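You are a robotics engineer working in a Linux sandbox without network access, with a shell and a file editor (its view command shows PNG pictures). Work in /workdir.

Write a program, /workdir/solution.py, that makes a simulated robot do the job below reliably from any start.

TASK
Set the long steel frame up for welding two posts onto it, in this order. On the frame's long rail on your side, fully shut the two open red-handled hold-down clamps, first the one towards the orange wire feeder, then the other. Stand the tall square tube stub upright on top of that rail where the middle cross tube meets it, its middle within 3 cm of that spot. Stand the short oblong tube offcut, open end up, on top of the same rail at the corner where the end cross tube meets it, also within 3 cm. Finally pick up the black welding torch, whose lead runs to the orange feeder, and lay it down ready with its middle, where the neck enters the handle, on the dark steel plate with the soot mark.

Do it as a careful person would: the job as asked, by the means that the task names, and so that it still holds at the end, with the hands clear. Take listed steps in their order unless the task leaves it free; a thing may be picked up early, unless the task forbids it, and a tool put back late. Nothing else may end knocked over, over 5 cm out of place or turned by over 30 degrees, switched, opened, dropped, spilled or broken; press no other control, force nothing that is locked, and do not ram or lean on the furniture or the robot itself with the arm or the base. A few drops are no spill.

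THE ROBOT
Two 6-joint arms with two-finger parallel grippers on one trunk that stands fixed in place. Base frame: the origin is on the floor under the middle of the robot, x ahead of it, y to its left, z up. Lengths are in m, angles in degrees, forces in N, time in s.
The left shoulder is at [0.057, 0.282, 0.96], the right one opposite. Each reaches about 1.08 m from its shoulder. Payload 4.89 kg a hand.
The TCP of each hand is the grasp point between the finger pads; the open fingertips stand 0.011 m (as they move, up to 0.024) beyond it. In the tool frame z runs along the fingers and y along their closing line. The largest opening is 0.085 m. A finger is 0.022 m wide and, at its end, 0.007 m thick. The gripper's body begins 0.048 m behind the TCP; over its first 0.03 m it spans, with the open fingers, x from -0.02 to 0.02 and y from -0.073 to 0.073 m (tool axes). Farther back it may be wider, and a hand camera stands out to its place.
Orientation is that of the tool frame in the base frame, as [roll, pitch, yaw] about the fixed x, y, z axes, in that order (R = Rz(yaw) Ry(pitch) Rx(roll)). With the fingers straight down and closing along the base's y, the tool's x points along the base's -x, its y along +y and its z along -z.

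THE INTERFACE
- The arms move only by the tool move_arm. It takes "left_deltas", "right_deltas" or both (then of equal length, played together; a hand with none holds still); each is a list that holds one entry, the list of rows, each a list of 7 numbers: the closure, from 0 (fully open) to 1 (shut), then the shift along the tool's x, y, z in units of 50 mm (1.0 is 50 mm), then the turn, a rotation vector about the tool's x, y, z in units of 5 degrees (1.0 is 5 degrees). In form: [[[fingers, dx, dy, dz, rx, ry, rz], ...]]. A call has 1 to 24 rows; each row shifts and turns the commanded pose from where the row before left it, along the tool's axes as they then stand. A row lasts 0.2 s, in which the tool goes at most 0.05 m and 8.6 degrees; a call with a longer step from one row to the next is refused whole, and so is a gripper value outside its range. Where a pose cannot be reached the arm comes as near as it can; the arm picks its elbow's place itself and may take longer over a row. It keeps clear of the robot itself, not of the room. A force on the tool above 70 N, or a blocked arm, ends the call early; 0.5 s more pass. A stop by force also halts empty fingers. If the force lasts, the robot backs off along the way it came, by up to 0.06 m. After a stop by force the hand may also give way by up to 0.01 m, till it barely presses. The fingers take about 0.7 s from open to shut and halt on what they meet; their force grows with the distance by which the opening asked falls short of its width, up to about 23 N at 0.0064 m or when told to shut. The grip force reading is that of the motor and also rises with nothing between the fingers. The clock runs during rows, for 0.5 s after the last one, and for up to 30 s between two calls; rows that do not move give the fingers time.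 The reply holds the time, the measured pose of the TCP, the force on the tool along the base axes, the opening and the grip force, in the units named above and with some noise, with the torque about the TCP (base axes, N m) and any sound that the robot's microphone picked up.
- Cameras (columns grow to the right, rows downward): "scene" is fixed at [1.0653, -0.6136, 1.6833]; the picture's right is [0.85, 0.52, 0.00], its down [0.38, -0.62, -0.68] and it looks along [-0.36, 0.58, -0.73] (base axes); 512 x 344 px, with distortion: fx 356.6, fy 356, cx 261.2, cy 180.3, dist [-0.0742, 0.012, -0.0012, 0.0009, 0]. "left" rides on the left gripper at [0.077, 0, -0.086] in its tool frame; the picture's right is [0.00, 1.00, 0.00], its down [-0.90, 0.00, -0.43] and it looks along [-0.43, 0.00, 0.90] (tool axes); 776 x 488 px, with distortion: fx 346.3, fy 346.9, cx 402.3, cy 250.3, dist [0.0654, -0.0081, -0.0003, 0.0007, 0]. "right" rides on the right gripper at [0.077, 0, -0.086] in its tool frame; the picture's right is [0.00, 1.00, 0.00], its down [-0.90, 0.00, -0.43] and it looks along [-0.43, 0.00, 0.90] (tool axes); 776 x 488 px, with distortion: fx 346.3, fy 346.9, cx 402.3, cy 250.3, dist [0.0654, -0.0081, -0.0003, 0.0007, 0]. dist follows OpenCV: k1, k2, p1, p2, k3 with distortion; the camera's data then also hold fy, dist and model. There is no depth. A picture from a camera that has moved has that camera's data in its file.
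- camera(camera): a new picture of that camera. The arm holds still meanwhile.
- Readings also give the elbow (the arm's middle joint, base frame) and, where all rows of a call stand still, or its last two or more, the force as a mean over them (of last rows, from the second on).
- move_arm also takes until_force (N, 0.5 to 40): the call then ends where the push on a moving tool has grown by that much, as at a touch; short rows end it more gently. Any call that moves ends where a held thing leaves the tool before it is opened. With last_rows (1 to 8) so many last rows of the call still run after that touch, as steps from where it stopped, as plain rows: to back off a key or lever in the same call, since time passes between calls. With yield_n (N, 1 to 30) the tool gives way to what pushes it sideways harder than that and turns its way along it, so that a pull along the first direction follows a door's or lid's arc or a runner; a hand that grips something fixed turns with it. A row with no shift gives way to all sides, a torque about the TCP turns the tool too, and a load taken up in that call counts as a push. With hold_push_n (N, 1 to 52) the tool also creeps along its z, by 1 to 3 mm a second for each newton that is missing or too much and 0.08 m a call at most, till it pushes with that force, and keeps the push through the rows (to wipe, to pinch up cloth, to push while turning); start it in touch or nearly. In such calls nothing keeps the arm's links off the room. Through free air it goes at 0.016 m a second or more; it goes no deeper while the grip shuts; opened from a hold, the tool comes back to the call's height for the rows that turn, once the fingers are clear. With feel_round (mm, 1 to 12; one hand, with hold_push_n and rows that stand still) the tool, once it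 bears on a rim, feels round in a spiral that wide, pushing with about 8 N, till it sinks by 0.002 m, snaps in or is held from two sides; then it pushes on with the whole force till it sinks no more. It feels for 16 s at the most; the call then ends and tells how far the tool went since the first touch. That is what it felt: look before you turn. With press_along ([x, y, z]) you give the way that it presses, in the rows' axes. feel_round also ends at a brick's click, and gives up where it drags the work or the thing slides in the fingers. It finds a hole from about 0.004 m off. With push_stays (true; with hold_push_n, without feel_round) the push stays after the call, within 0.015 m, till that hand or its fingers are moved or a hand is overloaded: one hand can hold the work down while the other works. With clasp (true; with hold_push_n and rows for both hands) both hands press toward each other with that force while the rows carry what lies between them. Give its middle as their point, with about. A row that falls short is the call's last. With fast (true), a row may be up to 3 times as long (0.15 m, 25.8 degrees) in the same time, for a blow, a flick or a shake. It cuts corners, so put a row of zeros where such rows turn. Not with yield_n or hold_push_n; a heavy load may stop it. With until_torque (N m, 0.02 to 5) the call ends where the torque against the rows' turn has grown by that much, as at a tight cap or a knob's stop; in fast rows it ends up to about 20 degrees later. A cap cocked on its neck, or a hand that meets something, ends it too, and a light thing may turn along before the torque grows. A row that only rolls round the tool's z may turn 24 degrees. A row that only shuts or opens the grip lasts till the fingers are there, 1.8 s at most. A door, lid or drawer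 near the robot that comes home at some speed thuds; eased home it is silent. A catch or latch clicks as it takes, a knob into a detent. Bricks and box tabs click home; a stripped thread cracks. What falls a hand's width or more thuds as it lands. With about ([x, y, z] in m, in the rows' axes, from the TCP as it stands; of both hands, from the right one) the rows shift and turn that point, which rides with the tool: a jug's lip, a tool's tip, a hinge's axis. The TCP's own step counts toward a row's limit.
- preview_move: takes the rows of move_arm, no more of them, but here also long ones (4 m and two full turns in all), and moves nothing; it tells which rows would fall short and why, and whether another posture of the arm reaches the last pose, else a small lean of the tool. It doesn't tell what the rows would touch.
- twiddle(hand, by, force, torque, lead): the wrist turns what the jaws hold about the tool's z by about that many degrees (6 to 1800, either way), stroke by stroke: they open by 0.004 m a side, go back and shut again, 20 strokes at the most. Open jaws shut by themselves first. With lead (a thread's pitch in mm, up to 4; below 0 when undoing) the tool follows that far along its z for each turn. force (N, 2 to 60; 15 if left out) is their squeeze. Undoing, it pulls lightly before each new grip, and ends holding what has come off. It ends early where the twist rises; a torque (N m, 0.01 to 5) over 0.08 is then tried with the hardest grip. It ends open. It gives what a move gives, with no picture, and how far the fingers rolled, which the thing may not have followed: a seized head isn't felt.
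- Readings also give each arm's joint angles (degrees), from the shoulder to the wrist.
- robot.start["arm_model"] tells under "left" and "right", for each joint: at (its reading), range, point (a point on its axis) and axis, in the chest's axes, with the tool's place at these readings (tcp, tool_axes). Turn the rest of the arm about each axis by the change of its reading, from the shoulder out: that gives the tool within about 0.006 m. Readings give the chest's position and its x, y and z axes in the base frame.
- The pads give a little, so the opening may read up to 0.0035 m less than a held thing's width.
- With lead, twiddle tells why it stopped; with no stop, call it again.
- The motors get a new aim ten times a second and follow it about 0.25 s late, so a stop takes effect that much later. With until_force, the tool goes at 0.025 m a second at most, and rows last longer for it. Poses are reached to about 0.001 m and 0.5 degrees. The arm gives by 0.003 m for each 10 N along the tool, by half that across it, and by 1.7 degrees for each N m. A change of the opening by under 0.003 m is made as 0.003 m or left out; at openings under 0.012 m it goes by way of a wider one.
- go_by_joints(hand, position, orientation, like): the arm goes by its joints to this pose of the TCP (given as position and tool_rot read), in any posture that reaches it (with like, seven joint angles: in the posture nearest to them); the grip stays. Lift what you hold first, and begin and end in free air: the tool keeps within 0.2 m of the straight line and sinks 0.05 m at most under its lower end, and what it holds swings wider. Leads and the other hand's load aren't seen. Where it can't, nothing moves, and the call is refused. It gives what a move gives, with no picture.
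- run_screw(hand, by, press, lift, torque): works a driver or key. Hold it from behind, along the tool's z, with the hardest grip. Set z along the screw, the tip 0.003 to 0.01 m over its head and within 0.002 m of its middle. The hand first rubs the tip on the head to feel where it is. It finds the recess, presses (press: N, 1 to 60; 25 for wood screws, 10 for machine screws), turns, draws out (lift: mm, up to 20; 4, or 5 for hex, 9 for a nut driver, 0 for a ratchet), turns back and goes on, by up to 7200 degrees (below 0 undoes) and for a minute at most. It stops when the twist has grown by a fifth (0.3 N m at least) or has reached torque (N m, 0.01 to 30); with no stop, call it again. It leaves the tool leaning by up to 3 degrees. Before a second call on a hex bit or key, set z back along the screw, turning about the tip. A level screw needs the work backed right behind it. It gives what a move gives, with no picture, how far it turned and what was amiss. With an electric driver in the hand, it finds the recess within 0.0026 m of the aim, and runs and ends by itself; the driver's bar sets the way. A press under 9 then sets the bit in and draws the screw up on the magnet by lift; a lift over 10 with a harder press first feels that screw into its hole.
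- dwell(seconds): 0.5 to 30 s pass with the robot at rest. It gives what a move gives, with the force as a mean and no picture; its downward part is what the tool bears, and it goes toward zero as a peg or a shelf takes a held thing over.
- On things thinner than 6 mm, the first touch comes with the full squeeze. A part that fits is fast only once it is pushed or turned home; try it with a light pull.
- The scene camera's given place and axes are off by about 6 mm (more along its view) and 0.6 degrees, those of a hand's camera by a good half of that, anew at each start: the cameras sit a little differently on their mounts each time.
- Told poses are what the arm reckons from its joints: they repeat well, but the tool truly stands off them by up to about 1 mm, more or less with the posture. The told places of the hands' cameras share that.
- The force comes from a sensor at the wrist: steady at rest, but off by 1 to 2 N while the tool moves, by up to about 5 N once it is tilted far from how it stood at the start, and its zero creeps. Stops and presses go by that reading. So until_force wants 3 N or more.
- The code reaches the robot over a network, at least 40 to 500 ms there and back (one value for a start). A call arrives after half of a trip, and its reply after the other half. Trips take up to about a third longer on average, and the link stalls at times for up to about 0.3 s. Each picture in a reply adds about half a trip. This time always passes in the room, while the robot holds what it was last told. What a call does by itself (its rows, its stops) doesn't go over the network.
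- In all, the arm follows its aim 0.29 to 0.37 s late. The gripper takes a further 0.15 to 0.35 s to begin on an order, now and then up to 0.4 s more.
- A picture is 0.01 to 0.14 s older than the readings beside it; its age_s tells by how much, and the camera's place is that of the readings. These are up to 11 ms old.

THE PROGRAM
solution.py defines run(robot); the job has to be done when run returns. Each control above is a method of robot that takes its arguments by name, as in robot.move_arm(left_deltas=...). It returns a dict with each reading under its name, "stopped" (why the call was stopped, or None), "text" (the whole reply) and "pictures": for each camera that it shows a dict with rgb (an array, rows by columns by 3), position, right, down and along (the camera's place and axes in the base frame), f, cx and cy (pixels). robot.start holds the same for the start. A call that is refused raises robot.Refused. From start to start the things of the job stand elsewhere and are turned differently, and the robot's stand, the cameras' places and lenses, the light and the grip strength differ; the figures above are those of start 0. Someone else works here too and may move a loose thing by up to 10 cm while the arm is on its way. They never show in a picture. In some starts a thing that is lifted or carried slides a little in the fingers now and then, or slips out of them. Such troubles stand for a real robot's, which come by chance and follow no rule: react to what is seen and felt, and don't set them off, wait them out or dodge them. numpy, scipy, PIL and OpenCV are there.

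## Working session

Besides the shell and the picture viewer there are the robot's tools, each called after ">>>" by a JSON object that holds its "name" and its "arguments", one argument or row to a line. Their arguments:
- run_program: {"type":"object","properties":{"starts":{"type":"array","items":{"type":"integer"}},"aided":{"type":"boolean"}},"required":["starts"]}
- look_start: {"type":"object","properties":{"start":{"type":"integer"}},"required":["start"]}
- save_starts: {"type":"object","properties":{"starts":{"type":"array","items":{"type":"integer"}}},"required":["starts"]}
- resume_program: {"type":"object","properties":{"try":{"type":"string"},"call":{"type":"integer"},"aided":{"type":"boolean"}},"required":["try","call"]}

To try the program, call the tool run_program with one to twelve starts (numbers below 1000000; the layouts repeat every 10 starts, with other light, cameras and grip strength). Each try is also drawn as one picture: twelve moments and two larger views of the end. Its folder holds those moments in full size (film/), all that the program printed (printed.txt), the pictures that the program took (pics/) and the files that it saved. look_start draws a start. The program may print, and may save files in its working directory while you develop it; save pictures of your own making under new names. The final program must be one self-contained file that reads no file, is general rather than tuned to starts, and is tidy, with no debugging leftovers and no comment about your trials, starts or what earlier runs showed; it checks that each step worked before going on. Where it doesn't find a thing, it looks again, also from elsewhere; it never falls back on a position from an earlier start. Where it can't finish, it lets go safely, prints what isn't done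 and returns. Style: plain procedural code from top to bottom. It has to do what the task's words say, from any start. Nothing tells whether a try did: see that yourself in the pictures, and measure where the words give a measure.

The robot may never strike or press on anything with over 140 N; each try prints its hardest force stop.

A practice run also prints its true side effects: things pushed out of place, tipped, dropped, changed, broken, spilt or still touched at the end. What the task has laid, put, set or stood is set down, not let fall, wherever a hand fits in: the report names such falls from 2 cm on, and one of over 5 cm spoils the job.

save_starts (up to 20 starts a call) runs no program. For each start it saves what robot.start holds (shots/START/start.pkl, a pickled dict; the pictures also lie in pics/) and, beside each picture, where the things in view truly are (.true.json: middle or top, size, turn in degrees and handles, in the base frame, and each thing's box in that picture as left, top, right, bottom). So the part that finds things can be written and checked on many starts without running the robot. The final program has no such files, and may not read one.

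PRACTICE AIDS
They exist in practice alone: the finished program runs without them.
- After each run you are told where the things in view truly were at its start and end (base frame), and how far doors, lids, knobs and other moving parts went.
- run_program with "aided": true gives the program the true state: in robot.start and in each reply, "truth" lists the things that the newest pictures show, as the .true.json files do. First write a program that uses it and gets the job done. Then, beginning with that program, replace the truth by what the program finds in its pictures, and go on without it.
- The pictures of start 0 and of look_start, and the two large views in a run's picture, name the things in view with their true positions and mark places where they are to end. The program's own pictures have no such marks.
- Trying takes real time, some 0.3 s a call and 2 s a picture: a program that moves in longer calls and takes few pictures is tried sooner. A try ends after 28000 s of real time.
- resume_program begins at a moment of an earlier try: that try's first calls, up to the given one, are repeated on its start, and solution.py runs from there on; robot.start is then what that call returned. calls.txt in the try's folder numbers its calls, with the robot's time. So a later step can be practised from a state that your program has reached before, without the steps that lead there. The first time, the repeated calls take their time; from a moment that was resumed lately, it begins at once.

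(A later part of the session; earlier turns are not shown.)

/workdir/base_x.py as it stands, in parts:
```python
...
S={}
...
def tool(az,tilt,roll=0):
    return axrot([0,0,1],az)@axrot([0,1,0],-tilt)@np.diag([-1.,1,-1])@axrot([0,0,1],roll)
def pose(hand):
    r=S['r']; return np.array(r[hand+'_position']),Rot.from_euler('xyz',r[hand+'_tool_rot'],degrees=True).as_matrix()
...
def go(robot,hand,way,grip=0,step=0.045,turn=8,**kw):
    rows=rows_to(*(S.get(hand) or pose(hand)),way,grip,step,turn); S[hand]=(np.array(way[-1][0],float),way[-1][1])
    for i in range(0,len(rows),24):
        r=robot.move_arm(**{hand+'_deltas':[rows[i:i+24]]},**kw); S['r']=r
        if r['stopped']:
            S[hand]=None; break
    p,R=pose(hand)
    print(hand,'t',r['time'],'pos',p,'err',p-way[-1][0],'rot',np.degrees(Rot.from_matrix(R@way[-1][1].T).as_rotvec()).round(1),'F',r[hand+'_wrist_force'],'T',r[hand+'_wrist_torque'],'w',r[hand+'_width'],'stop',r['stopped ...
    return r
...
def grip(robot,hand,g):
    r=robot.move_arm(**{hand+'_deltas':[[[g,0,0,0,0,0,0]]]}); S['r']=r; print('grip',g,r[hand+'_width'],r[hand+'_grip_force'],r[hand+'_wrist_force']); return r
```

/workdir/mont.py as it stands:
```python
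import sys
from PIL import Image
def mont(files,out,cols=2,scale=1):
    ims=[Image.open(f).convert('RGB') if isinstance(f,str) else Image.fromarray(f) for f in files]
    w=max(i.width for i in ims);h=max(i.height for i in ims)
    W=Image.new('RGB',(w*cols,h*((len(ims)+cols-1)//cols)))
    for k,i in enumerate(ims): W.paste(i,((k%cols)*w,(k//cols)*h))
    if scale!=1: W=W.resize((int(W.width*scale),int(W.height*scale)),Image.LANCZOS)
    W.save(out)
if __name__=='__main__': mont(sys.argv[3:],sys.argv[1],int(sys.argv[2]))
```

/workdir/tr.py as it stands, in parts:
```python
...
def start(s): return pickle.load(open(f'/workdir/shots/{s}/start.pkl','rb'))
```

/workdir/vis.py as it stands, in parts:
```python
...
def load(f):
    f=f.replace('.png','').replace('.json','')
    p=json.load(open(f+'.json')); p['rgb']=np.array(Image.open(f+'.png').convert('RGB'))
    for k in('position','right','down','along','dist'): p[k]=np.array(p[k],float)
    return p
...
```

```bash
cd /workdir; python3 - <<'E'
s=open('base_x.py').read()
s=s.replace("    print(hand,'t'","    log(hand,'t'").replace("print('grip'","log('grip'")
s+='''
LOG=[]
def log(*a): LOG.append(' '.join(str(x) for x in a))
def wrap(a,m): return (a+m/2)%m-m/2
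'''
open('base_x.py','w').write(s)
E
cat base_x.py > solution.py; cat >> solution.py <<'E'
T={}; DATA=[]
def upd(r):
    for t in r.get('truth',[]): T[t['name']]=t
def see(robot,c,tag):
    r=robot.camera(camera=c); upd(r)
    DATA.append(dict(tag=tag,cam=c,pic=r['pictures'][c],truth=dict(T),pose=pose(c),width=S['r'][c+'_width']))
PARK={'left':[0.48,0.40,1.25],'right':[0.48,-0.5,1.25]}
def survey(robot,tag,o):
    for hand,ys in (('right',(-0.58,-0.35,-0.12)),('left',(-0.08,0.14,0.38))):
        for y in ys:
            go(robot,hand,[([o[0]-0.16,y+o[1],1.09],tool(0,5))]); see(robot,hand,tag)
        go(robot,hand,[(PARK[hand],tool(0,0))])
def run(robot):
    S['r']=robot.start; upd(robot.start)
    for hand,ys in (('left',(0.32,0.08)),('right',(-0.16,-0.40))):
        for y in ys:
            go(robot,hand,[([0.72,y,1.20],tool(0,12))]); see(robot,hand,'jig')
        go(robot,hand,[(PARK[hand],tool(0,0))])
    f=np.array(T['part-welded steel frame']['centre']); o=[f[0]-0.105,f[1]+0.256]
    survey(robot,'up',o)
    rng=np.random.default_rng(int(abs(robot.start['left_position'][0])*1e5))
    for k in range(2):
      for name,h in (('square tube stub',0.05),('tube offcut',0.03)):
        t=T[name]; p=np.array(t['centre']); 
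        if p[2]<0.7 or p[0]>o[0]-0.11 or abs(p[1])>0.7: continue
        p[2]=0.76+(h if t['tilt']<10 else 0.028)
        az=wrap(t['yaw'],90); R=tool(az,0)
        if name[0]=='s' and t['tilt']>10: R=tool(wrap(t['yaw']+90,180),0)
        go(robot,'right',[([p[0]-0.05,p[1],1.1],R),(p+[0,0,0.1],R),(p,R)])
        grip(robot,'right',1)
        q=np.array([o[0]-rng.uniform(0.15,0.22),o[1]+(rng.uniform(-0.55,-0.3) if name[0]=='s' and k==0 else rng.uniform(-0.22,0.08)),0.86])
        R2=tool(rng.uniform(-70,70),-rng.uniform(45,60))
        go(robot,'right',[(p+[0,0,0.1],R),(q+[0,0,0.04],tool(0,0)),(q,tool(rng.choice([-1,1])*rng.uniform(60,120),-50))],grip=1)
        grip(robot,'right',0)
        go(robot,'right',[(q+[-0.1,0,0.1],pose('right')[1]),([0.6,-0.3,1.12],tool(0,0))]); see(robot,'right','x')
      survey(robot,'down%d'%k,o)
    pickle.dump(DATA,open('data.pkl','wb')); open('log.txt','w').write('\n'.join(LOG))
E
```

```text
(no output)
```

>>> {"name": "run_program", "arguments": {
  "starts": [20,21,22,23,24,25,26,27,28,29],
  "aided": true
}}

```text
start 20: the program ran to its end; ended at 146 s after 76 calls; force stops 0; side effects: stub tipped; offcut tipped; stub was dropped, not set down; offcut was dropped, not set down; square tube stub was let fall 8 cm into its place; tube offcut was let fall 7 cm into its place; picture: runs/008_start20/film.png
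truly, at the start (base frame, m): plain rail near clamp middle [0.807, 0.197, 0.984], turned to 62.0 degrees (shut 0.0, open 62.0); plain rail far clamp middle [0.811, -0.284, 0.984], turned to 62.0 degrees (shut 0.0, open 62.0); square tube stub middle [0.653, -0.445, 0.8], turned 85.0 degrees; part-welded steel frame middle [0.999, -0.256, 0.91], turned 180.0 degrees; tube offcut middle [0.656, -0.139, 0.777], turned -135.0 degrees; black welding torch middle [0.707, 0.364, 0.773], turned 44.0 degrees; wide test plate middle [0.716, 0.01, 0.762], turned -115.0 degrees; orange wire feeder volts dial middle [0.368, 0.742, 0.94], turned to -0.0 degrees (shut -50.0, open 55.0); orange wire feeder trigger mode switch middle [0.368, 0.74, 0.872], turned to -35.0 degrees (shut -35.0, open 35.0); orange wire feeder wire speed dial middle [0.368, 0.837, 0.94], turned to -0.0 degrees (shut -50.0, open 55.0); orange wire feeder inch key middle [0.362, 0.803, 0.875], slid to -0.0 (shut 0.0, open 0.004); new gas nozzle middle [0.45, 0.665, 0.8], turned 180.0 degrees; orange wire feeder gas test key middle [0.362, 0.851, 0.875], slid to -0.0 (shut 0.0, open 0.004); nozzle peg middle [0.45, 0.665, 0.78], turned 180.0 degrees; orange wire feeder door middle [0.132, 0.898, 0.919], turned to 0.0 degrees (shut 0.0, open 100.0)
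truly, at the end (base frame, m): plain rail near clamp middle [0.807, 0.197, 0.984], turned to 62.0 degrees (shut 0.0, open 62.0); plain rail far clamp middle [0.811, -0.284, 0.984], turned to 62.0 degrees (shut 0.0, open 62.0); square tube stub middle [0.688, -0.108, 0.775], turned 139.0 degrees; part-welded steel frame middle [0.999, -0.256, 0.91], turned 180.0 degrees; tube offcut middle [0.721, 0.046, 0.779], turned -92.0 degrees; black welding torch middle [0.707, 0.364, 0.773], turned 44.0 degrees; wide test plate middle [0.716, 0.01, 0.762], turned -115.0 degrees
truly, parts that move: plain rail near clamp turns from 0 (shut) to 62 (open) degrees: 62 at the start, 62 to 62 on the way, 62 at the end; plain rail far clamp turns from 0 (shut) to 62 (open) degrees: 62 at the start, 62 to 62 on the way, 62 at the end; orange wire feeder volts dial turns from -50 (shut) to 55 (open) degrees: -0 at the start, -0 to -0 on the way, -0 at the end; orange wire feeder trigger mode switch turns from -35 (shut) to 35 (open) degrees: -35 at the start, -35 to -35 on the way, -35 at the end; orange wire feeder wire speed dial turns from -50 (shut) to 55 (open) degrees: -0 at the start, -0 to -0 on the way, -0 at the end; orange wire feeder inch key slides from 0 (shut) to 4 (open) mm: -0 at the start, -0 to -0 on the way, -0 at the end; orange wire feeder gas test key slides from 0 (shut) to 4 (open) mm: -0 at the start, -0 to -0 on the way, -0 at the end; orange wire feeder door turns from 0 (shut) to 100 (open) degrees: 0 at the start, 0 to 0 on the way, 0 at the end

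start 21: the program ran to its end; ended at 152 s after 78 calls; force stops 0; side effects: stub tipped; offcut tipped; offcut was dropped, not set down; stub was dropped, not set down; square tube stub was let fall 7 cm into its place; tube offcut was let fall 5 cm into its place; picture: runs/008_start21/film.png
truly, at the start (base frame, m): plain rail near clamp middle [0.807, 0.197, 0.984], turned to 62.0 degrees (shut 0.0, open 62.0); plain rail far clamp middle [0.811, -0.284, 0.984], turned to 62.0 degrees (shut 0.0, open 62.0); square tube stub middle [0.617, -0.602, 0.8], turned 18.0 degrees; part-welded steel frame middle [0.999, -0.255, 0.91], turned -180.0 degrees; tube offcut middle [0.742, -0.128, 0.777], turned 165.0 degrees; black welding torch middle [0.707, 0.364, 0.773], turned 44.0 degrees; wide test plate middle [0.74, 0.019, 0.762], turned -60.0 degrees; orange wire feeder volts dial middle [0.367, 0.742, 0.94], turned to -0.0 degrees (shut -50.0, open 55.0); orange wire feeder wire speed dial middle [0.367, 0.838, 0.94], turned to -0.0 degrees (shut -50.0, open 55.0); orange wire feeder trigger mode switch middle [0.367, 0.74, 0.872], turned to -35.0 degrees (shut -35.0, open 35.0); new gas nozzle middle [0.45, 0.665, 0.8], turned -180.0 degrees; nozzle peg middle [0.45, 0.665, 0.78], turned -180.0 degrees
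truly, at the end (base frame, m): plain rail near clamp middle [0.807, 0.197, 0.984], turned to 62.0 degrees (shut 0.0, open 62.0); plain rail far clamp middle [0.811, -0.284, 0.984], turned to 62.0 degrees (shut 0.0, open 62.0); square tube stub middle [0.72, -0.114, 0.775], turned 110.0 degrees; part-welded steel frame middle [0.999, -0.255, 0.91], turned -180.0 degrees; tube offcut middle [0.644, 0.02, 0.775], turned -45.0 degrees; black welding torch middle [0.707, 0.364, 0.773], turned 44.0 degrees; wide test plate middle [0.74, 0.019, 0.762], turned -60.0 degrees
truly, parts that move: plain rail near clamp turns from 0 (shut) to 62 (open) degrees: 62 at the start, 62 to 62 on the way, 62 at the end; plain rail far clamp turns from 0 (shut) to 62 (open) degrees: 62 at the start, 62 to 62 on the way, 62 at the end; orange wire feeder volts dial turns from -50 (shut) to 55 (open) degrees: -0 at the start, -0 to -0 on the way, -0 at the end; orange wire feeder wire speed dial turns from -50 (shut) to 55 (open) degrees: -0 at the start, -0 to -0 on the way, -0 at the end; orange wire feeder trigger mode switch turns from -35 (shut) to 35 (open) degrees: -35 at the start, -35 to -35 on the way, -35 at the end; plain rail near clamp bar turns from 0 (shut) to 90 (open) degrees: 90 at the start, 90 to 90 on the way, 90 at the end; end tube clamp turns from 0 (shut) to 62 (open) degrees: -0 at the start, -0 to -0 on the way, -0 at the end; end tube clamp bar turns from 0 (shut) to 90 (open) degrees: 0 at the start, 0 to 0 on the way, 0 at the end

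start 22: the program ran to its end; ended at 150 s after 77 calls; force stops 1, the hardest at 70 N; side effects: stub tipped; offcut tipped; stub was dropped, not set down; offcut was dropped, not set down; square tube stub was let fall 9 cm into its place; tube offcut was let fall 7 cm into its place; picture: runs/008_start22/film.png
truly, at the start (base frame, m): plain rail near clamp middle [0.907, 0.147, 0.984], turned to 62.0 degrees (shut 0.0, open 62.0); plain rail far clamp middle [0.911, -0.334, 0.984], turned to 62.0 degrees (shut 0.0, open 62.0); square tube stub middle [0.838, -0.648, 0.8], turned -131.0 degrees; part-welded steel frame middle [1.099, -0.306, 0.91], turned 180.0 degrees; tube offcut middle [0.822, -0.241, 0.777], turned 71.0 degrees; black welding torch middle [0.807, 0.314, 0.773], turned 44.0 degrees; wide test plate middle [0.776, -0.017, 0.762], turned 161.0 degrees
truly, at the end (base frame, m): plain rail near clamp middle [0.907, 0.147, 0.984], turned to 62.0 degrees (shut 0.0, open 62.0); plain rail far clamp middle [0.911, -0.334, 0.984], turned to 61.9 degrees (shut 0.0, open 62.0); square tube stub middle [0.852, -0.053, 0.778], turned 118.0 degrees; part-welded steel frame middle [1.099, -0.306, 0.91], turned 180.0 degrees; tube offcut middle [0.756, -0.019, 0.779], turned 115.0 degrees; black welding torch middle [0.807, 0.314, 0.773], turned 44.0 degrees; wide test plate middle [0.776, -0.017, 0.762], turned 161.0 degrees; orange wire feeder volts dial middle [0.468, 0.692, 0.94], turned to -0.0 degrees (shut -50.0, open 55.0); orange wire feeder wire speed dial middle [0.468, 0.787, 0.94], turned to -0.0 degrees (shut -50.0, open 55.0)
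truly, parts that move: plain rail near clamp turns from 0 (shut) to 62 (open) degrees: 62 at the start, 62 to 62 on the way, 62 at the end; plain rail far clamp turns from 0 (shut) to 62 (open) degrees: 62 at the start, 61.9 to 62 on the way, 61.9 at the end; plain rail near clamp bar turns from 0 (shut) to 90 (open) degrees: 90 at the start, 90 to 90 on the way, 90 at the end; black welding torch trigger slides from 0 (shut) to 4 (open) mm: -0 at the start, -0 to -0 on the way, -0 at the end; orange wire feeder volts dial turns from -50 (shut) to 55 (open) degrees: -0 at the start, -0 to -0 on the way, -0 at the end; plain rail far clamp bar turns from 0 (shut) to 90 (open) degrees: 90 at the start, 89.7 to 90 on the way, 89.7 at the end; cross tube clamp turns from 0 (shut) to 62 (open) degrees: -0 at the start, -0 to -0 on the way, -0 at the end; cross tube clamp bar turns from 0 (shut) to 90 (open) degrees: 0 at the start, 0 to 0 on the way, 0 at the end

start 23: the program ran to its end; ended at 118 s after 71 calls; force stops 0; side effects: stub tipped; offcut tipped; stub was dropped, not set down; offcut was dropped, not set down; square tube stub was let fall 5 cm into its place; tube offcut was let fall 10 cm into its place; picture: runs/008_start23/film.png
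truly, at the start (base frame, m): plain rail near clamp middle [0.857, 0.197, 0.984], turned to 62.0 degrees (shut 0.0, open 62.0); plain rail far clamp middle [0.861, -0.284, 0.984], turned to 62.0 degrees (shut 0.0, open 62.0); square tube stub middle [0.753, -0.175, 0.8], turned 19.0 degrees; part-welded steel frame middle [1.049, -0.255, 0.91], turned -180.0 degrees; tube offcut middle [0.727, -0.239, 0.777], turned 87.0 degrees; black welding torch middle [0.757, 0.364, 0.773], turned 44.0 degrees; wide test plate middle [0.75, -0.038, 0.762], turned -66.0 degrees; plain rail far clamp bar middle [0.891, -0.284, 0.996], turned to 90.0 degrees (shut 0.0, open 90.0); plain rail near clamp bar middle [0.887, 0.197, 0.996], turned to 90.0 degrees (shut 0.0, open 90.0)
truly, at the end (base frame, m): plain rail near clamp middle [0.857, 0.197, 0.984], turned to 62.0 degrees (shut 0.0, open 62.0); plain rail far clamp middle [0.861, -0.284, 0.984], turned to 62.0 degrees (shut 0.0, open 62.0); part-welded steel frame middle [1.049, -0.255, 0.91], turned -180.0 degrees; tube offcut middle [0.706, 0.012, 0.779], turned 103.0 degrees; black welding torch middle [0.757, 0.364, 0.773], turned 44.0 degrees; wide test plate middle [0.75, -0.038, 0.762], turned -66.0 degrees
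truly, parts that move: plain rail near clamp turns from 0 (shut) to 62 (open) degrees: 62 at the start, 62 to 62 on the way, 62 at the end; plain rail far clamp turns from 0 (shut) to 62 (open) degrees: 62 at the start, 62 to 62 on the way, 62 at the end; plain rail far clamp bar turns from 0 (shut) to 90 (open) degrees: 90 at the start, 90 to 90 on the way, 90 at the end; plain rail near clamp bar turns from 0 (shut) to 90 (open) degrees: 90 at the start, 90 to 90 on the way, 90 at the end; end tube clamp turns from 0 (shut) to 62 (open) degrees: -0 at the start, -0 to -0 on the way, -0 at the end; end tube clamp bar turns from 0 (shut) to 90 (open) degrees: 0 at the start, 0 to 0 on the way, 0 at the end; black welding torch trigger slides from 0 (shut) to 4 (open) mm: -0 at the start, -0 to -0 on the way, -0 at the end; cross tube clamp bar turns from 0 (shut) to 90 (open) degrees: 0 at the start, 0 to 0 on the way, 0 at the end

start 24: the program ran to its end; ended at 141 s after 79 calls; force stops 1, the hardest at 87 N; side effects: stub tipped; offcut tipped; offcut was dropped, not set down; square tube stub was let fall 3 cm into its place; tube offcut was let fall 9 cm into its place; picture: runs/008_start24/film.png
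truly, at the start (base frame, m): plain rail near clamp middle [0.857, 0.197, 0.984], turned to 62.0 degrees (shut 0.0, open 62.0); plain rail far clamp middle [0.861, -0.284, 0.984], turned to 62.0 degrees (shut 0.0, open 62.0); square tube stub middle [0.792, -0.466, 0.8], turned -62.0 degrees; part-welded steel frame middle [1.049, -0.256, 0.91], turned 180.0 degrees; tube offcut middle [0.758, -0.151, 0.777], turned -58.0 degrees; black welding torch middle [0.757, 0.364, 0.773], turned 44.0 degrees; wide test plate middle [0.784, 0.002, 0.762], turned 177.0 degrees; plain rail near clamp bar middle [0.887, 0.197, 0.996], turned to 90.0 degrees (shut 0.0, open 90.0)
truly, at the end (base frame, m): plain rail near clamp middle [0.844, 0.197, 0.976], turned to 30.5 degrees (shut 0.0, open 62.0); plain rail far clamp middle [0.861, -0.284, 0.984], turned to 62.0 degrees (shut 0.0, open 62.0); square tube stub middle [0.751, -0.497, 0.8], turned 165.0 degrees; part-welded steel frame middle [1.049, -0.256, 0.91], turned 180.0 degrees; tube offcut middle [0.721, -0.133, 0.775], turned -87.0 degrees; black welding torch middle [0.757, 0.364, 0.773], turned 44.0 degrees; wide test plate middle [0.784, 0.002, 0.762], turned 177.0 degrees; plain rail near clamp bar middle [0.922, 0.197, 0.974], turned to 19.3 degrees (shut 0.0, open 90.0); used gas nozzle middle [0.79, 0.179, 0.774], turned 44.0 degrees
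truly, parts that move: plain rail near clamp turns from 0 (shut) to 62 (open) degrees: 62 at the start, 30.5 to 62 on the way, 30.5 at the end; plain rail far clamp turns from 0 (shut) to 62 (open) degrees: 62 at the start, 62 to 62 on the way, 62 at the end; plain rail near clamp bar turns from 0 (shut) to 90 (open) degrees: 90 at the start, 19.3 to 90 on the way, 19.3 at the end; end tube clamp turns from 0 (shut) to 62 (open) degrees: -0 at the start, -0 to -0 on the way, -0 at the end; black welding torch trigger slides from 0 (shut) to 4 (open) mm: -0 at the start, -0 to -0 on the way, -0 at the end; end tube clamp bar turns from 0 (shut) to 90 (open) degrees: 0 at the start, 0 to 0 on the way, 0 at the end; cross tube clamp bar turns from 0 (shut) to 90 (open) degrees: 0 at the start, 0 to 0 on the way, 0 at the end; plain rail far clamp bar turns from 0 (shut) to 90 (open) degrees: 90 at the start, 90 to 90 on the way, 90 at the end

start 25: the program ran to its end; ended at 127 s after 70 calls; force stops 0; side effects: stub tipped; offcut tipped; offcut on the floor; offcut was dropped, not set down; picture: runs/008_start25/film.png
truly, at the start (base frame, m): plain rail near clamp middle [0.907, 0.197, 0.984], turned to 62.0 degrees (shut 0.0, open 62.0); plain rail far clamp middle [0.911, -0.284, 0.984], turned to 62.0 degrees (shut 0.0, open 62.0); square tube stub middle [0.832, -0.284, 0.8], turned -71.0 degrees; part-welded steel frame middle [1.099, -0.256, 0.91], turned 180.0 degrees; tube offcut middle [0.759, -0.165, 0.777], turned -131.0 degrees; black welding torch middle [0.807, 0.364, 0.773], turned 44.0 degrees; wide test plate middle [0.815, 0.031, 0.762], turned -177.0 degrees
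truly, at the end (base frame, m): plain rail near clamp middle [0.907, 0.197, 0.984], turned to 62.0 degrees (shut 0.0, open 62.0); plain rail far clamp middle [0.911, -0.284, 0.984], turned to 62.0 degrees (shut 0.0, open 62.0); square tube stub middle [0.885, -0.436, 0.775], turned 140.0 degrees; part-welded steel frame middle [1.099, -0.256, 0.91], turned 180.0 degrees; tube offcut middle [0.791, 0.131, 0.015], turned 57.0 degrees; black welding torch middle [0.807, 0.364, 0.773], turned 44.0 degrees; wide test plate middle [0.815, 0.031, 0.762], turned -177.0 degrees; orange wire feeder volts dial middle [0.468, 0.742, 0.94], turned to -0.0 degrees (shut -50.0, open 55.0)
truly, parts that move: plain rail near clamp turns from 0 (shut) to 62 (open) degrees: 62 at the start, 62 to 62 on the way, 62 at the end; plain rail far clamp turns from 0 (shut) to 62 (open) degrees: 62 at the start, 62 to 62 on the way, 62 at the end; plain rail near clamp bar turns from 0 (shut) to 90 (open) degrees: 90 at the start, 90 to 90 on the way, 90 at the end; black welding torch trigger slides from 0 (shut) to 4 (open) mm: -0 at the start, -0 to -0 on the way, -0 at the end; plain rail far clamp bar turns from 0 (shut) to 90 (open) degrees: 90 at the start, 90 to 90 on the way, 90 at the end; cross tube clamp turns from 0 (shut) to 62 (open) degrees: -0 at the start, -0 to -0 on the way, -0 at the end; cross tube clamp bar turns from 0 (shut) to 90 (open) degrees: 0 at the start, 0 to 0 on the way, 0 at the end; drilled rail far clamp bar turns from 0 (shut) to 90 (open) degrees: 0 at the start, 0 to 0 on the way, 0 at the end

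start 26: the program ran to its end; ended at 156 s after 77 calls; force stops 0; side effects: stub tipped; offcut tipped; stub was dropped, not set down; offcut was dropped, not set down; square tube stub was let fall 7 cm into its place; tube offcut was let fall 7 cm into its place; picture: runs/008_start26/film.png
truly, at the start (base frame, m): plain rail near clamp middle [0.807, 0.197, 0.984], turned to 62.0 degrees (shut 0.0, open 62.0); plain rail far clamp middle [0.811, -0.284, 0.984], turned to 62.0 degrees (shut 0.0, open 62.0); square tube stub middle [0.616, -0.447, 0.8], turned 148.0 degrees; part-welded steel frame middle [0.999, -0.255, 0.91], turned -180.0 degrees; tube offcut middle [0.737, -0.152, 0.777], turned -99.0 degrees; black welding torch middle [0.707, 0.364, 0.773], turned 44.0 degrees; wide test plate middle [0.745, -0.032, 0.762], turned -115.0 degrees; orange wire feeder volts dial middle [0.367, 0.742, 0.94], turned to -0.0 degrees (shut -50.0, open 55.0); orange wire feeder trigger mode switch middle [0.367, 0.74, 0.872], turned to -35.0 degrees (shut -35.0, open 35.0); orange wire feeder wire speed dial middle [0.367, 0.838, 0.94], turned to -0.0 degrees (shut -50.0, open 55.0); orange wire feeder inch key middle [0.362, 0.803, 0.875], slid to -0.0 (shut 0.0, open 0.004); new gas nozzle middle [0.45, 0.665, 0.8], turned -180.0 degrees; orange wire feeder gas test key middle [0.362, 0.851, 0.875], slid to -0.0 (shut 0.0, open 0.004); plain rail far clamp bar middle [0.841, -0.284, 0.996], turned to 90.0 degrees (shut 0.0, open 90.0); nozzle peg middle [0.45, 0.665, 0.78], turned -180.0 degrees; orange wire feeder door middle [0.131, 0.899, 0.919], turned to 0.0 degrees (shut 0.0, open 100.0)
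truly, at the end (base frame, m): plain rail near clamp middle [0.807, 0.197, 0.984], turned to 62.0 degrees (shut 0.0, open 62.0); plain rail far clamp middle [0.811, -0.284, 0.984], turned to 62.0 degrees (shut 0.0, open 62.0); square tube stub middle [0.787, 0.04, 0.778], turned -115.0 degrees; part-welded steel frame middle [0.999, -0.255, 0.91], turned -180.0 degrees; tube offcut middle [0.721, -0.042, 0.781], turned -129.0 degrees; black welding torch middle [0.707, 0.364, 0.773], turned 44.0 degrees; wide test plate middle [0.745, -0.032, 0.762], turned -115.0 degrees
truly, parts that move: plain rail near clamp turns from 0 (shut) to 62 (open) degrees: 62 at the start, 62 to 62 on the way, 62 at the end; plain rail far clamp turns from 0 (shut) to 62 (open) degrees: 62 at the start, 62 to 62 on the way, 62 at the end; orange wire feeder volts dial turns from -50 (shut) to 55 (open) degrees: -0 at the start, -0 to -0 on the way, -0 at the end; orange wire feeder trigger mode switch turns from -35 (shut) to 35 (open) degrees: -35 at the start, -35 to -35 on the way, -35 at the end; orange wire feeder wire speed dial turns from -50 (shut) to 55 (open) degrees: -0 at the start, -0 to -0 on the way, -0 at the end; orange wire feeder inch key slides from 0 (shut) to 4 (open) mm: -0 at the start, -0 to -0 on the way, -0 at the end; orange wire feeder gas test key slides from 0 (shut) to 4 (open) mm: -0 at the start, -0 to -0 on the way, -0 at the end; plain rail far clamp bar turns from 0 (shut) to 90 (open) degrees: 90 at the start, 90 to 90 on the way, 90 at the end

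start 27: the program ran to its end; ended at 163 s after 76 calls; force stops 2, the hardest at 98 N; side effects: stub tipped; offcut tipped; square tube stub was let fall 3 cm into its place; tube offcut was let fall 5 cm into its place; picture: runs/008_start27/film.png
truly, at the start (base frame, m): plain rail near clamp middle [0.807, 0.197, 0.984], turned to 62.0 degrees (shut 0.0, open 62.0); plain rail far clamp middle [0.811, -0.284, 0.984], turned to 62.0 degrees (shut 0.0, open 62.0); square tube stub middle [0.697, -0.483, 0.8], turned -98.0 degrees; part-welded steel frame middle [0.999, -0.255, 0.91], turned -180.0 degrees; tube offcut middle [0.655, -0.188, 0.777], turned -154.0 degrees; black welding torch middle [0.707, 0.364, 0.773], turned 44.0 degrees; wide test plate middle [0.758, -0.156, 0.762], turned -99.0 degrees; plain rail far clamp bar middle [0.841, -0.284, 0.996], turned to 90.0 degrees (shut 0.0, open 90.0); plain rail near clamp bar middle [0.837, 0.197, 0.996], turned to 90.0 degrees (shut 0.0, open 90.0)
truly, at the end (base frame, m): plain rail near clamp middle [0.807, 0.197, 0.984], turned to 62.0 degrees (shut 0.0, open 62.0); plain rail far clamp middle [0.811, -0.284, 0.984], turned to 62.0 degrees (shut 0.0, open 62.0); square tube stub middle [0.741, -0.297, 0.775], turned -12.0 degrees; part-welded steel frame middle [0.999, -0.255, 0.91], turned -180.0 degrees; tube offcut middle [0.768, -0.086, 0.794], turned 127.0 degrees; black welding torch middle [0.707, 0.364, 0.773], turned 44.0 degrees; wide test plate middle [0.758, -0.156, 0.762], turned -99.0 degrees
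truly, parts that move: plain rail near clamp turns from 0 (shut) to 62 (open) degrees: 62 at the start, 62 to 62 on the way, 62 at the end; plain rail far clamp turns from 0 (shut) to 62 (open) degrees: 62 at the start, 62 to 62 on the way, 62 at the end; plain rail far clamp bar turns from 0 (shut) to 90 (open) degrees: 90 at the start, 90 to 90 on the way, 90 at the end; plain rail near clamp bar turns from 0 (shut) to 90 (open) degrees: 90 at the start, 90 to 90 on the way, 90 at the end; end tube clamp turns from 0 (shut) to 62 (open) degrees: -0 at the start, -0 to -0 on the way, -0 at the end; end tube clamp bar turns from 0 (shut) to 90 (open) degrees: 0 at the start, 0 to 0 on the way, 0 at the end; black welding torch trigger slides from 0 (shut) to 4 (open) mm: -0 at the start, -0 to -0 on the way, -0 at the end; cross tube clamp bar turns from 0 (shut) to 90 (open) degrees: 0 at the start, 0 to 0 on the way, 0 at the end

start 28: the program ran to its end; ended at 129 s after 70 calls; force stops 0; side effects: stub tipped; stub was dropped, not set down; offcut was dropped, not set down; square tube stub was let fall 6 cm into its place; tube offcut was let fall 7 cm into its place; picture: runs/008_start28/film.png
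truly, at the start (base frame, m): plain rail near clamp middle [0.907, 0.197, 0.984], turned to 62.0 degrees (shut 0.0, open 62.0); plain rail far clamp middle [0.911, -0.284, 0.984], turned to 62.0 degrees (shut 0.0, open 62.0); square tube stub middle [0.823, -0.361, 0.8], turned 97.0 degrees; part-welded steel frame middle [1.099, -0.256, 0.91], turned 180.0 degrees; tube offcut middle [0.834, -0.148, 0.777], turned 117.0 degrees; black welding torch middle [0.807, 0.364, 0.773], turned 44.0 degrees; wide test plate middle [0.825, 0.077, 0.762], turned 0.0 degrees; orange wire feeder volts dial middle [0.468, 0.742, 0.94], turned to -0.0 degrees (shut -50.0, open 55.0); orange wire feeder trigger mode switch middle [0.468, 0.74, 0.872], turned to -35.0 degrees (shut -35.0, open 35.0); orange wire feeder wire speed dial middle [0.468, 0.837, 0.94], turned to -0.0 degrees (shut -50.0, open 55.0); orange wire feeder inch key middle [0.462, 0.803, 0.875], slid to -0.0 (shut 0.0, open 0.004); orange wire feeder gas test key middle [0.462, 0.851, 0.875], slid to -0.0 (shut 0.0, open 0.004); new gas nozzle middle [0.55, 0.665, 0.8], turned 180.0 degrees; orange wire feeder door middle [0.232, 0.898, 0.919], turned to 0.0 degrees (shut 0.0, open 100.0); nozzle peg middle [0.55, 0.665, 0.78], turned 180.0 degrees
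truly, at the end (base frame, m): plain rail near clamp middle [0.907, 0.197, 0.984], turned to 62.0 degrees (shut 0.0, open 62.0); plain rail far clamp middle [0.911, -0.284, 0.984], turned to 62.0 degrees (shut 0.0, open 62.0); square tube stub middle [0.924, -0.501, 0.775], turned -158.0 degrees; part-welded steel frame middle [1.099, -0.256, 0.91], turned 180.0 degrees; tube offcut middle [0.806, -0.056, 0.777], turned 11.0 degrees; black welding torch middle [0.807, 0.364, 0.773], turned 44.0 degrees; wide test plate middle [0.825, 0.077, 0.762], turned 0.0 degrees; orange wire feeder volts dial middle [0.468, 0.742, 0.94], turned to -0.0 degrees (shut -50.0, open 55.0)
truly, parts that move: plain rail near clamp turns from 0 (shut) to 62 (open) degrees: 62 at the start, 62 to 62 on the way, 62 at the end; plain rail far clamp turns from 0 (shut) to 62 (open) degrees: 62 at the start, 62 to 62 on the way, 62 at the end; orange wire feeder volts dial turns from -50 (shut) to 55 (open) degrees: -0 at the start, -0 to -0 on the way, -0 at the end; orange wire feeder trigger mode switch turns from -35 (shut) to 35 (open) degrees: -35 at the start, -35 to -35 on the way, -35 at the end; orange wire feeder wire speed dial turns from -50 (shut) to 55 (open) degrees: -0 at the start, -0 to -0 on the way, -0 at the end; orange wire feeder inch key slides from 0 (shut) to 4 (open) mm: -0 at the start, -0 to -0 on the way, -0 at the end; orange wire feeder gas test key slides from 0 (shut) to 4 (open) mm: -0 at the start, -0 to -0 on the way, -0 at the end; orange wire feeder door turns from 0 (shut) to 100 (open) degrees: 0 at the start, 0 to 0 on the way, 0 at the end

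start 29: the program ran to its end; ended at 157 s after 76 calls; force stops 0; side effects: stub tipped; offcut tipped; stub was dropped, not set down; square tube stub was let fall 6 cm into its place; picture: runs/008_start29/film.png
truly, at the start (base frame, m): plain rail near clamp middle [0.857, 0.197, 0.984], turned to 62.0 degrees (shut 0.0, open 62.0); plain rail far clamp middle [0.861, -0.284, 0.984], turned to 62.0 degrees (shut 0.0, open 62.0); square tube stub middle [0.786, -0.339, 0.8], turned -63.0 degrees; part-welded steel frame middle [1.049, -0.256, 0.91], turned 180.0 degrees; tube offcut middle [0.81, -0.13, 0.777], turned 131.0 degrees; black welding torch middle [0.757, 0.364, 0.773], turned 44.0 degrees; wide test plate middle [0.689, -0.002, 0.762], turned -85.0 degrees; plain rail near clamp bar middle [0.887, 0.197, 0.996], turned to 90.0 degrees (shut 0.0, open 90.0); plain rail far clamp bar middle [0.89, -0.284, 0.996], turned to 90.0 degrees (shut 0.0, open 90.0); used gas nozzle middle [0.79, 0.179, 0.774], turned 44.0 degrees
truly, at the end (base frame, m): plain rail near clamp middle [0.857, 0.197, 0.984], turned to 62.0 degrees (shut 0.0, open 62.0); plain rail far clamp middle [0.861, -0.284, 0.984], turned to 62.0 degrees (shut 0.0, open 62.0); square tube stub middle [0.736, -0.047, 0.779], turned -3.0 degrees; part-welded steel frame middle [1.049, -0.256, 0.91], turned 180.0 degrees; tube offcut middle [0.801, -0.013, 0.775], turned -59.0 degrees; black welding torch middle [0.757, 0.364, 0.773], turned 44.0 degrees; wide test plate middle [0.689, -0.002, 0.762], turned -85.0 degrees
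truly, parts that move: plain rail near clamp turns from 0 (shut) to 62 (open) degrees: 62 at the start, 62 to 62 on the way, 62 at the end; plain rail far clamp turns from 0 (shut) to 62 (open) degrees: 62 at the start, 62 to 62 on the way, 62 at the end; plain rail near clamp bar turns from 0 (shut) to 90 (open) degrees: 90 at the start, 90 to 90 on the way, 90 at the end; plain rail far clamp bar turns from 0 (shut) to 90 (open) degrees: 90 at the start, 90 to 90 on the way, 90 at the end; end tube clamp turns from 0 (shut) to 62 (open) degrees: -0 at the start, -0 to -0 on the way, -0 at the end; black welding torch trigger slides from 0 (shut) to 4 (open) mm: -0 at the start, -0 to -0 on the way, -0 at the end; end tube clamp bar turns from 0 (shut) to 90 (open) degrees: 0 at the start, 0 to 0 on the way, 0 at the end; cross tube clamp bar turns from 0 (shut) to 90 (open) degrees: 0 at the start, 0 to 0 on the way, 0 at the end
```

```bash
cd /workdir; ls runs/008_start20; python3 -c "
import pickle
from mont import mont
D={s:pickle.load(open(f'runs/008_start{s}/data.pkl','rb')) for s in range(20,30)}
print([(d['tag'],d['cam']) for d in D[20]])
mont([D[20][0]['pic']['rgb'],D[22][1]['pic']['rgb'],D[25][2]['pic']['rgb'],D[27][3]['pic']['rgb']],'v/a.png')
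g=lambda s,t,i:[d for d in D[s] if d['tag']==t][i]['pic']['rgb']
mont([g(25,'up',1),g(27,'up',2),g(26,'down1',3),g(22,'down1',2),g(28,'down1',0),g(29,'down1',4)],'v/b.png')
"; grep -h "above\|limit" runs/008_start2[247]/log.txt | cut -c1-250
```

```text
calls.txt
data.pkl
film
film.png
log.txt
pics
printed.txt
solution.py
[('jig', 'left'), ('jig', 'left'), ('jig', 'right'), ('jig', 'right'), ('up', 'right'), ('up', 'right'), ('up', 'right'), ('up', 'left'), ('up', 'left'), ('up', 'left'), ('x', 'right'), ('x', 'right'), ('down0', 'right'), ('down0', 'right'), ('down0', 'right'), ('down0', 'left'), ('down0', 'left'), ('down0', 'left'), ('x', 'right'), ('x', 'right'), ('down1', 'right'), ('down1', 'right'), ('down1', 'right'), ('down1', 'left'), ('down1', 'left'), ('down1', 'left')]
right t 66.5 pos [ 0.8272 -0.236   0.8806] err [-0.0014  0.0044  0.0206] rot [-15.2 -19.8  26. ] F [-8.5, 14.9, 7.1] T [-1.3, -0.75, 0.13] w 0.03 stop stopped in row 15 (right hand): the force on the tool passed its limit at 70 N (the readings are fr
left t 134.1 pos [0.6196 0.0874 1.1778] err [-0.1644  0.1674  0.0878] rot [2.7 3.4 1.5] F [1.3, -1.3, -0.3] T [0.19, 0.17, 0.01] w 0.0853 stop stopped in row 12 (left hand): the force on the tool passed its limit at 87 N (the readings are from after 
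right t 50.5 pos [ 0.7132 -0.3469  0.8834] err [-0.0024 -0.0028  0.0234] rot [ 15.2 -23.4 -26.2] F [-7.5, -3.0, 4.1] T [0.33, -0.6, 0.13] w 0.03 stop stopped in row 15 (right hand): the force on the tool passed its limit at 70 N (the readings are fro
right t 105.5 pos [ 0.7431 -0.2965  0.8834] err [0.0021 0.0005 0.0954] rot [  0.  -10.8  -0.5] F [-1.5, 0.3, -1.6] T [-0.01, -0.14, -0.02] w 0.0853 stop stopped in row 18 (right hand): the force on the tool passed its limit at 98 N (the readings are 
```

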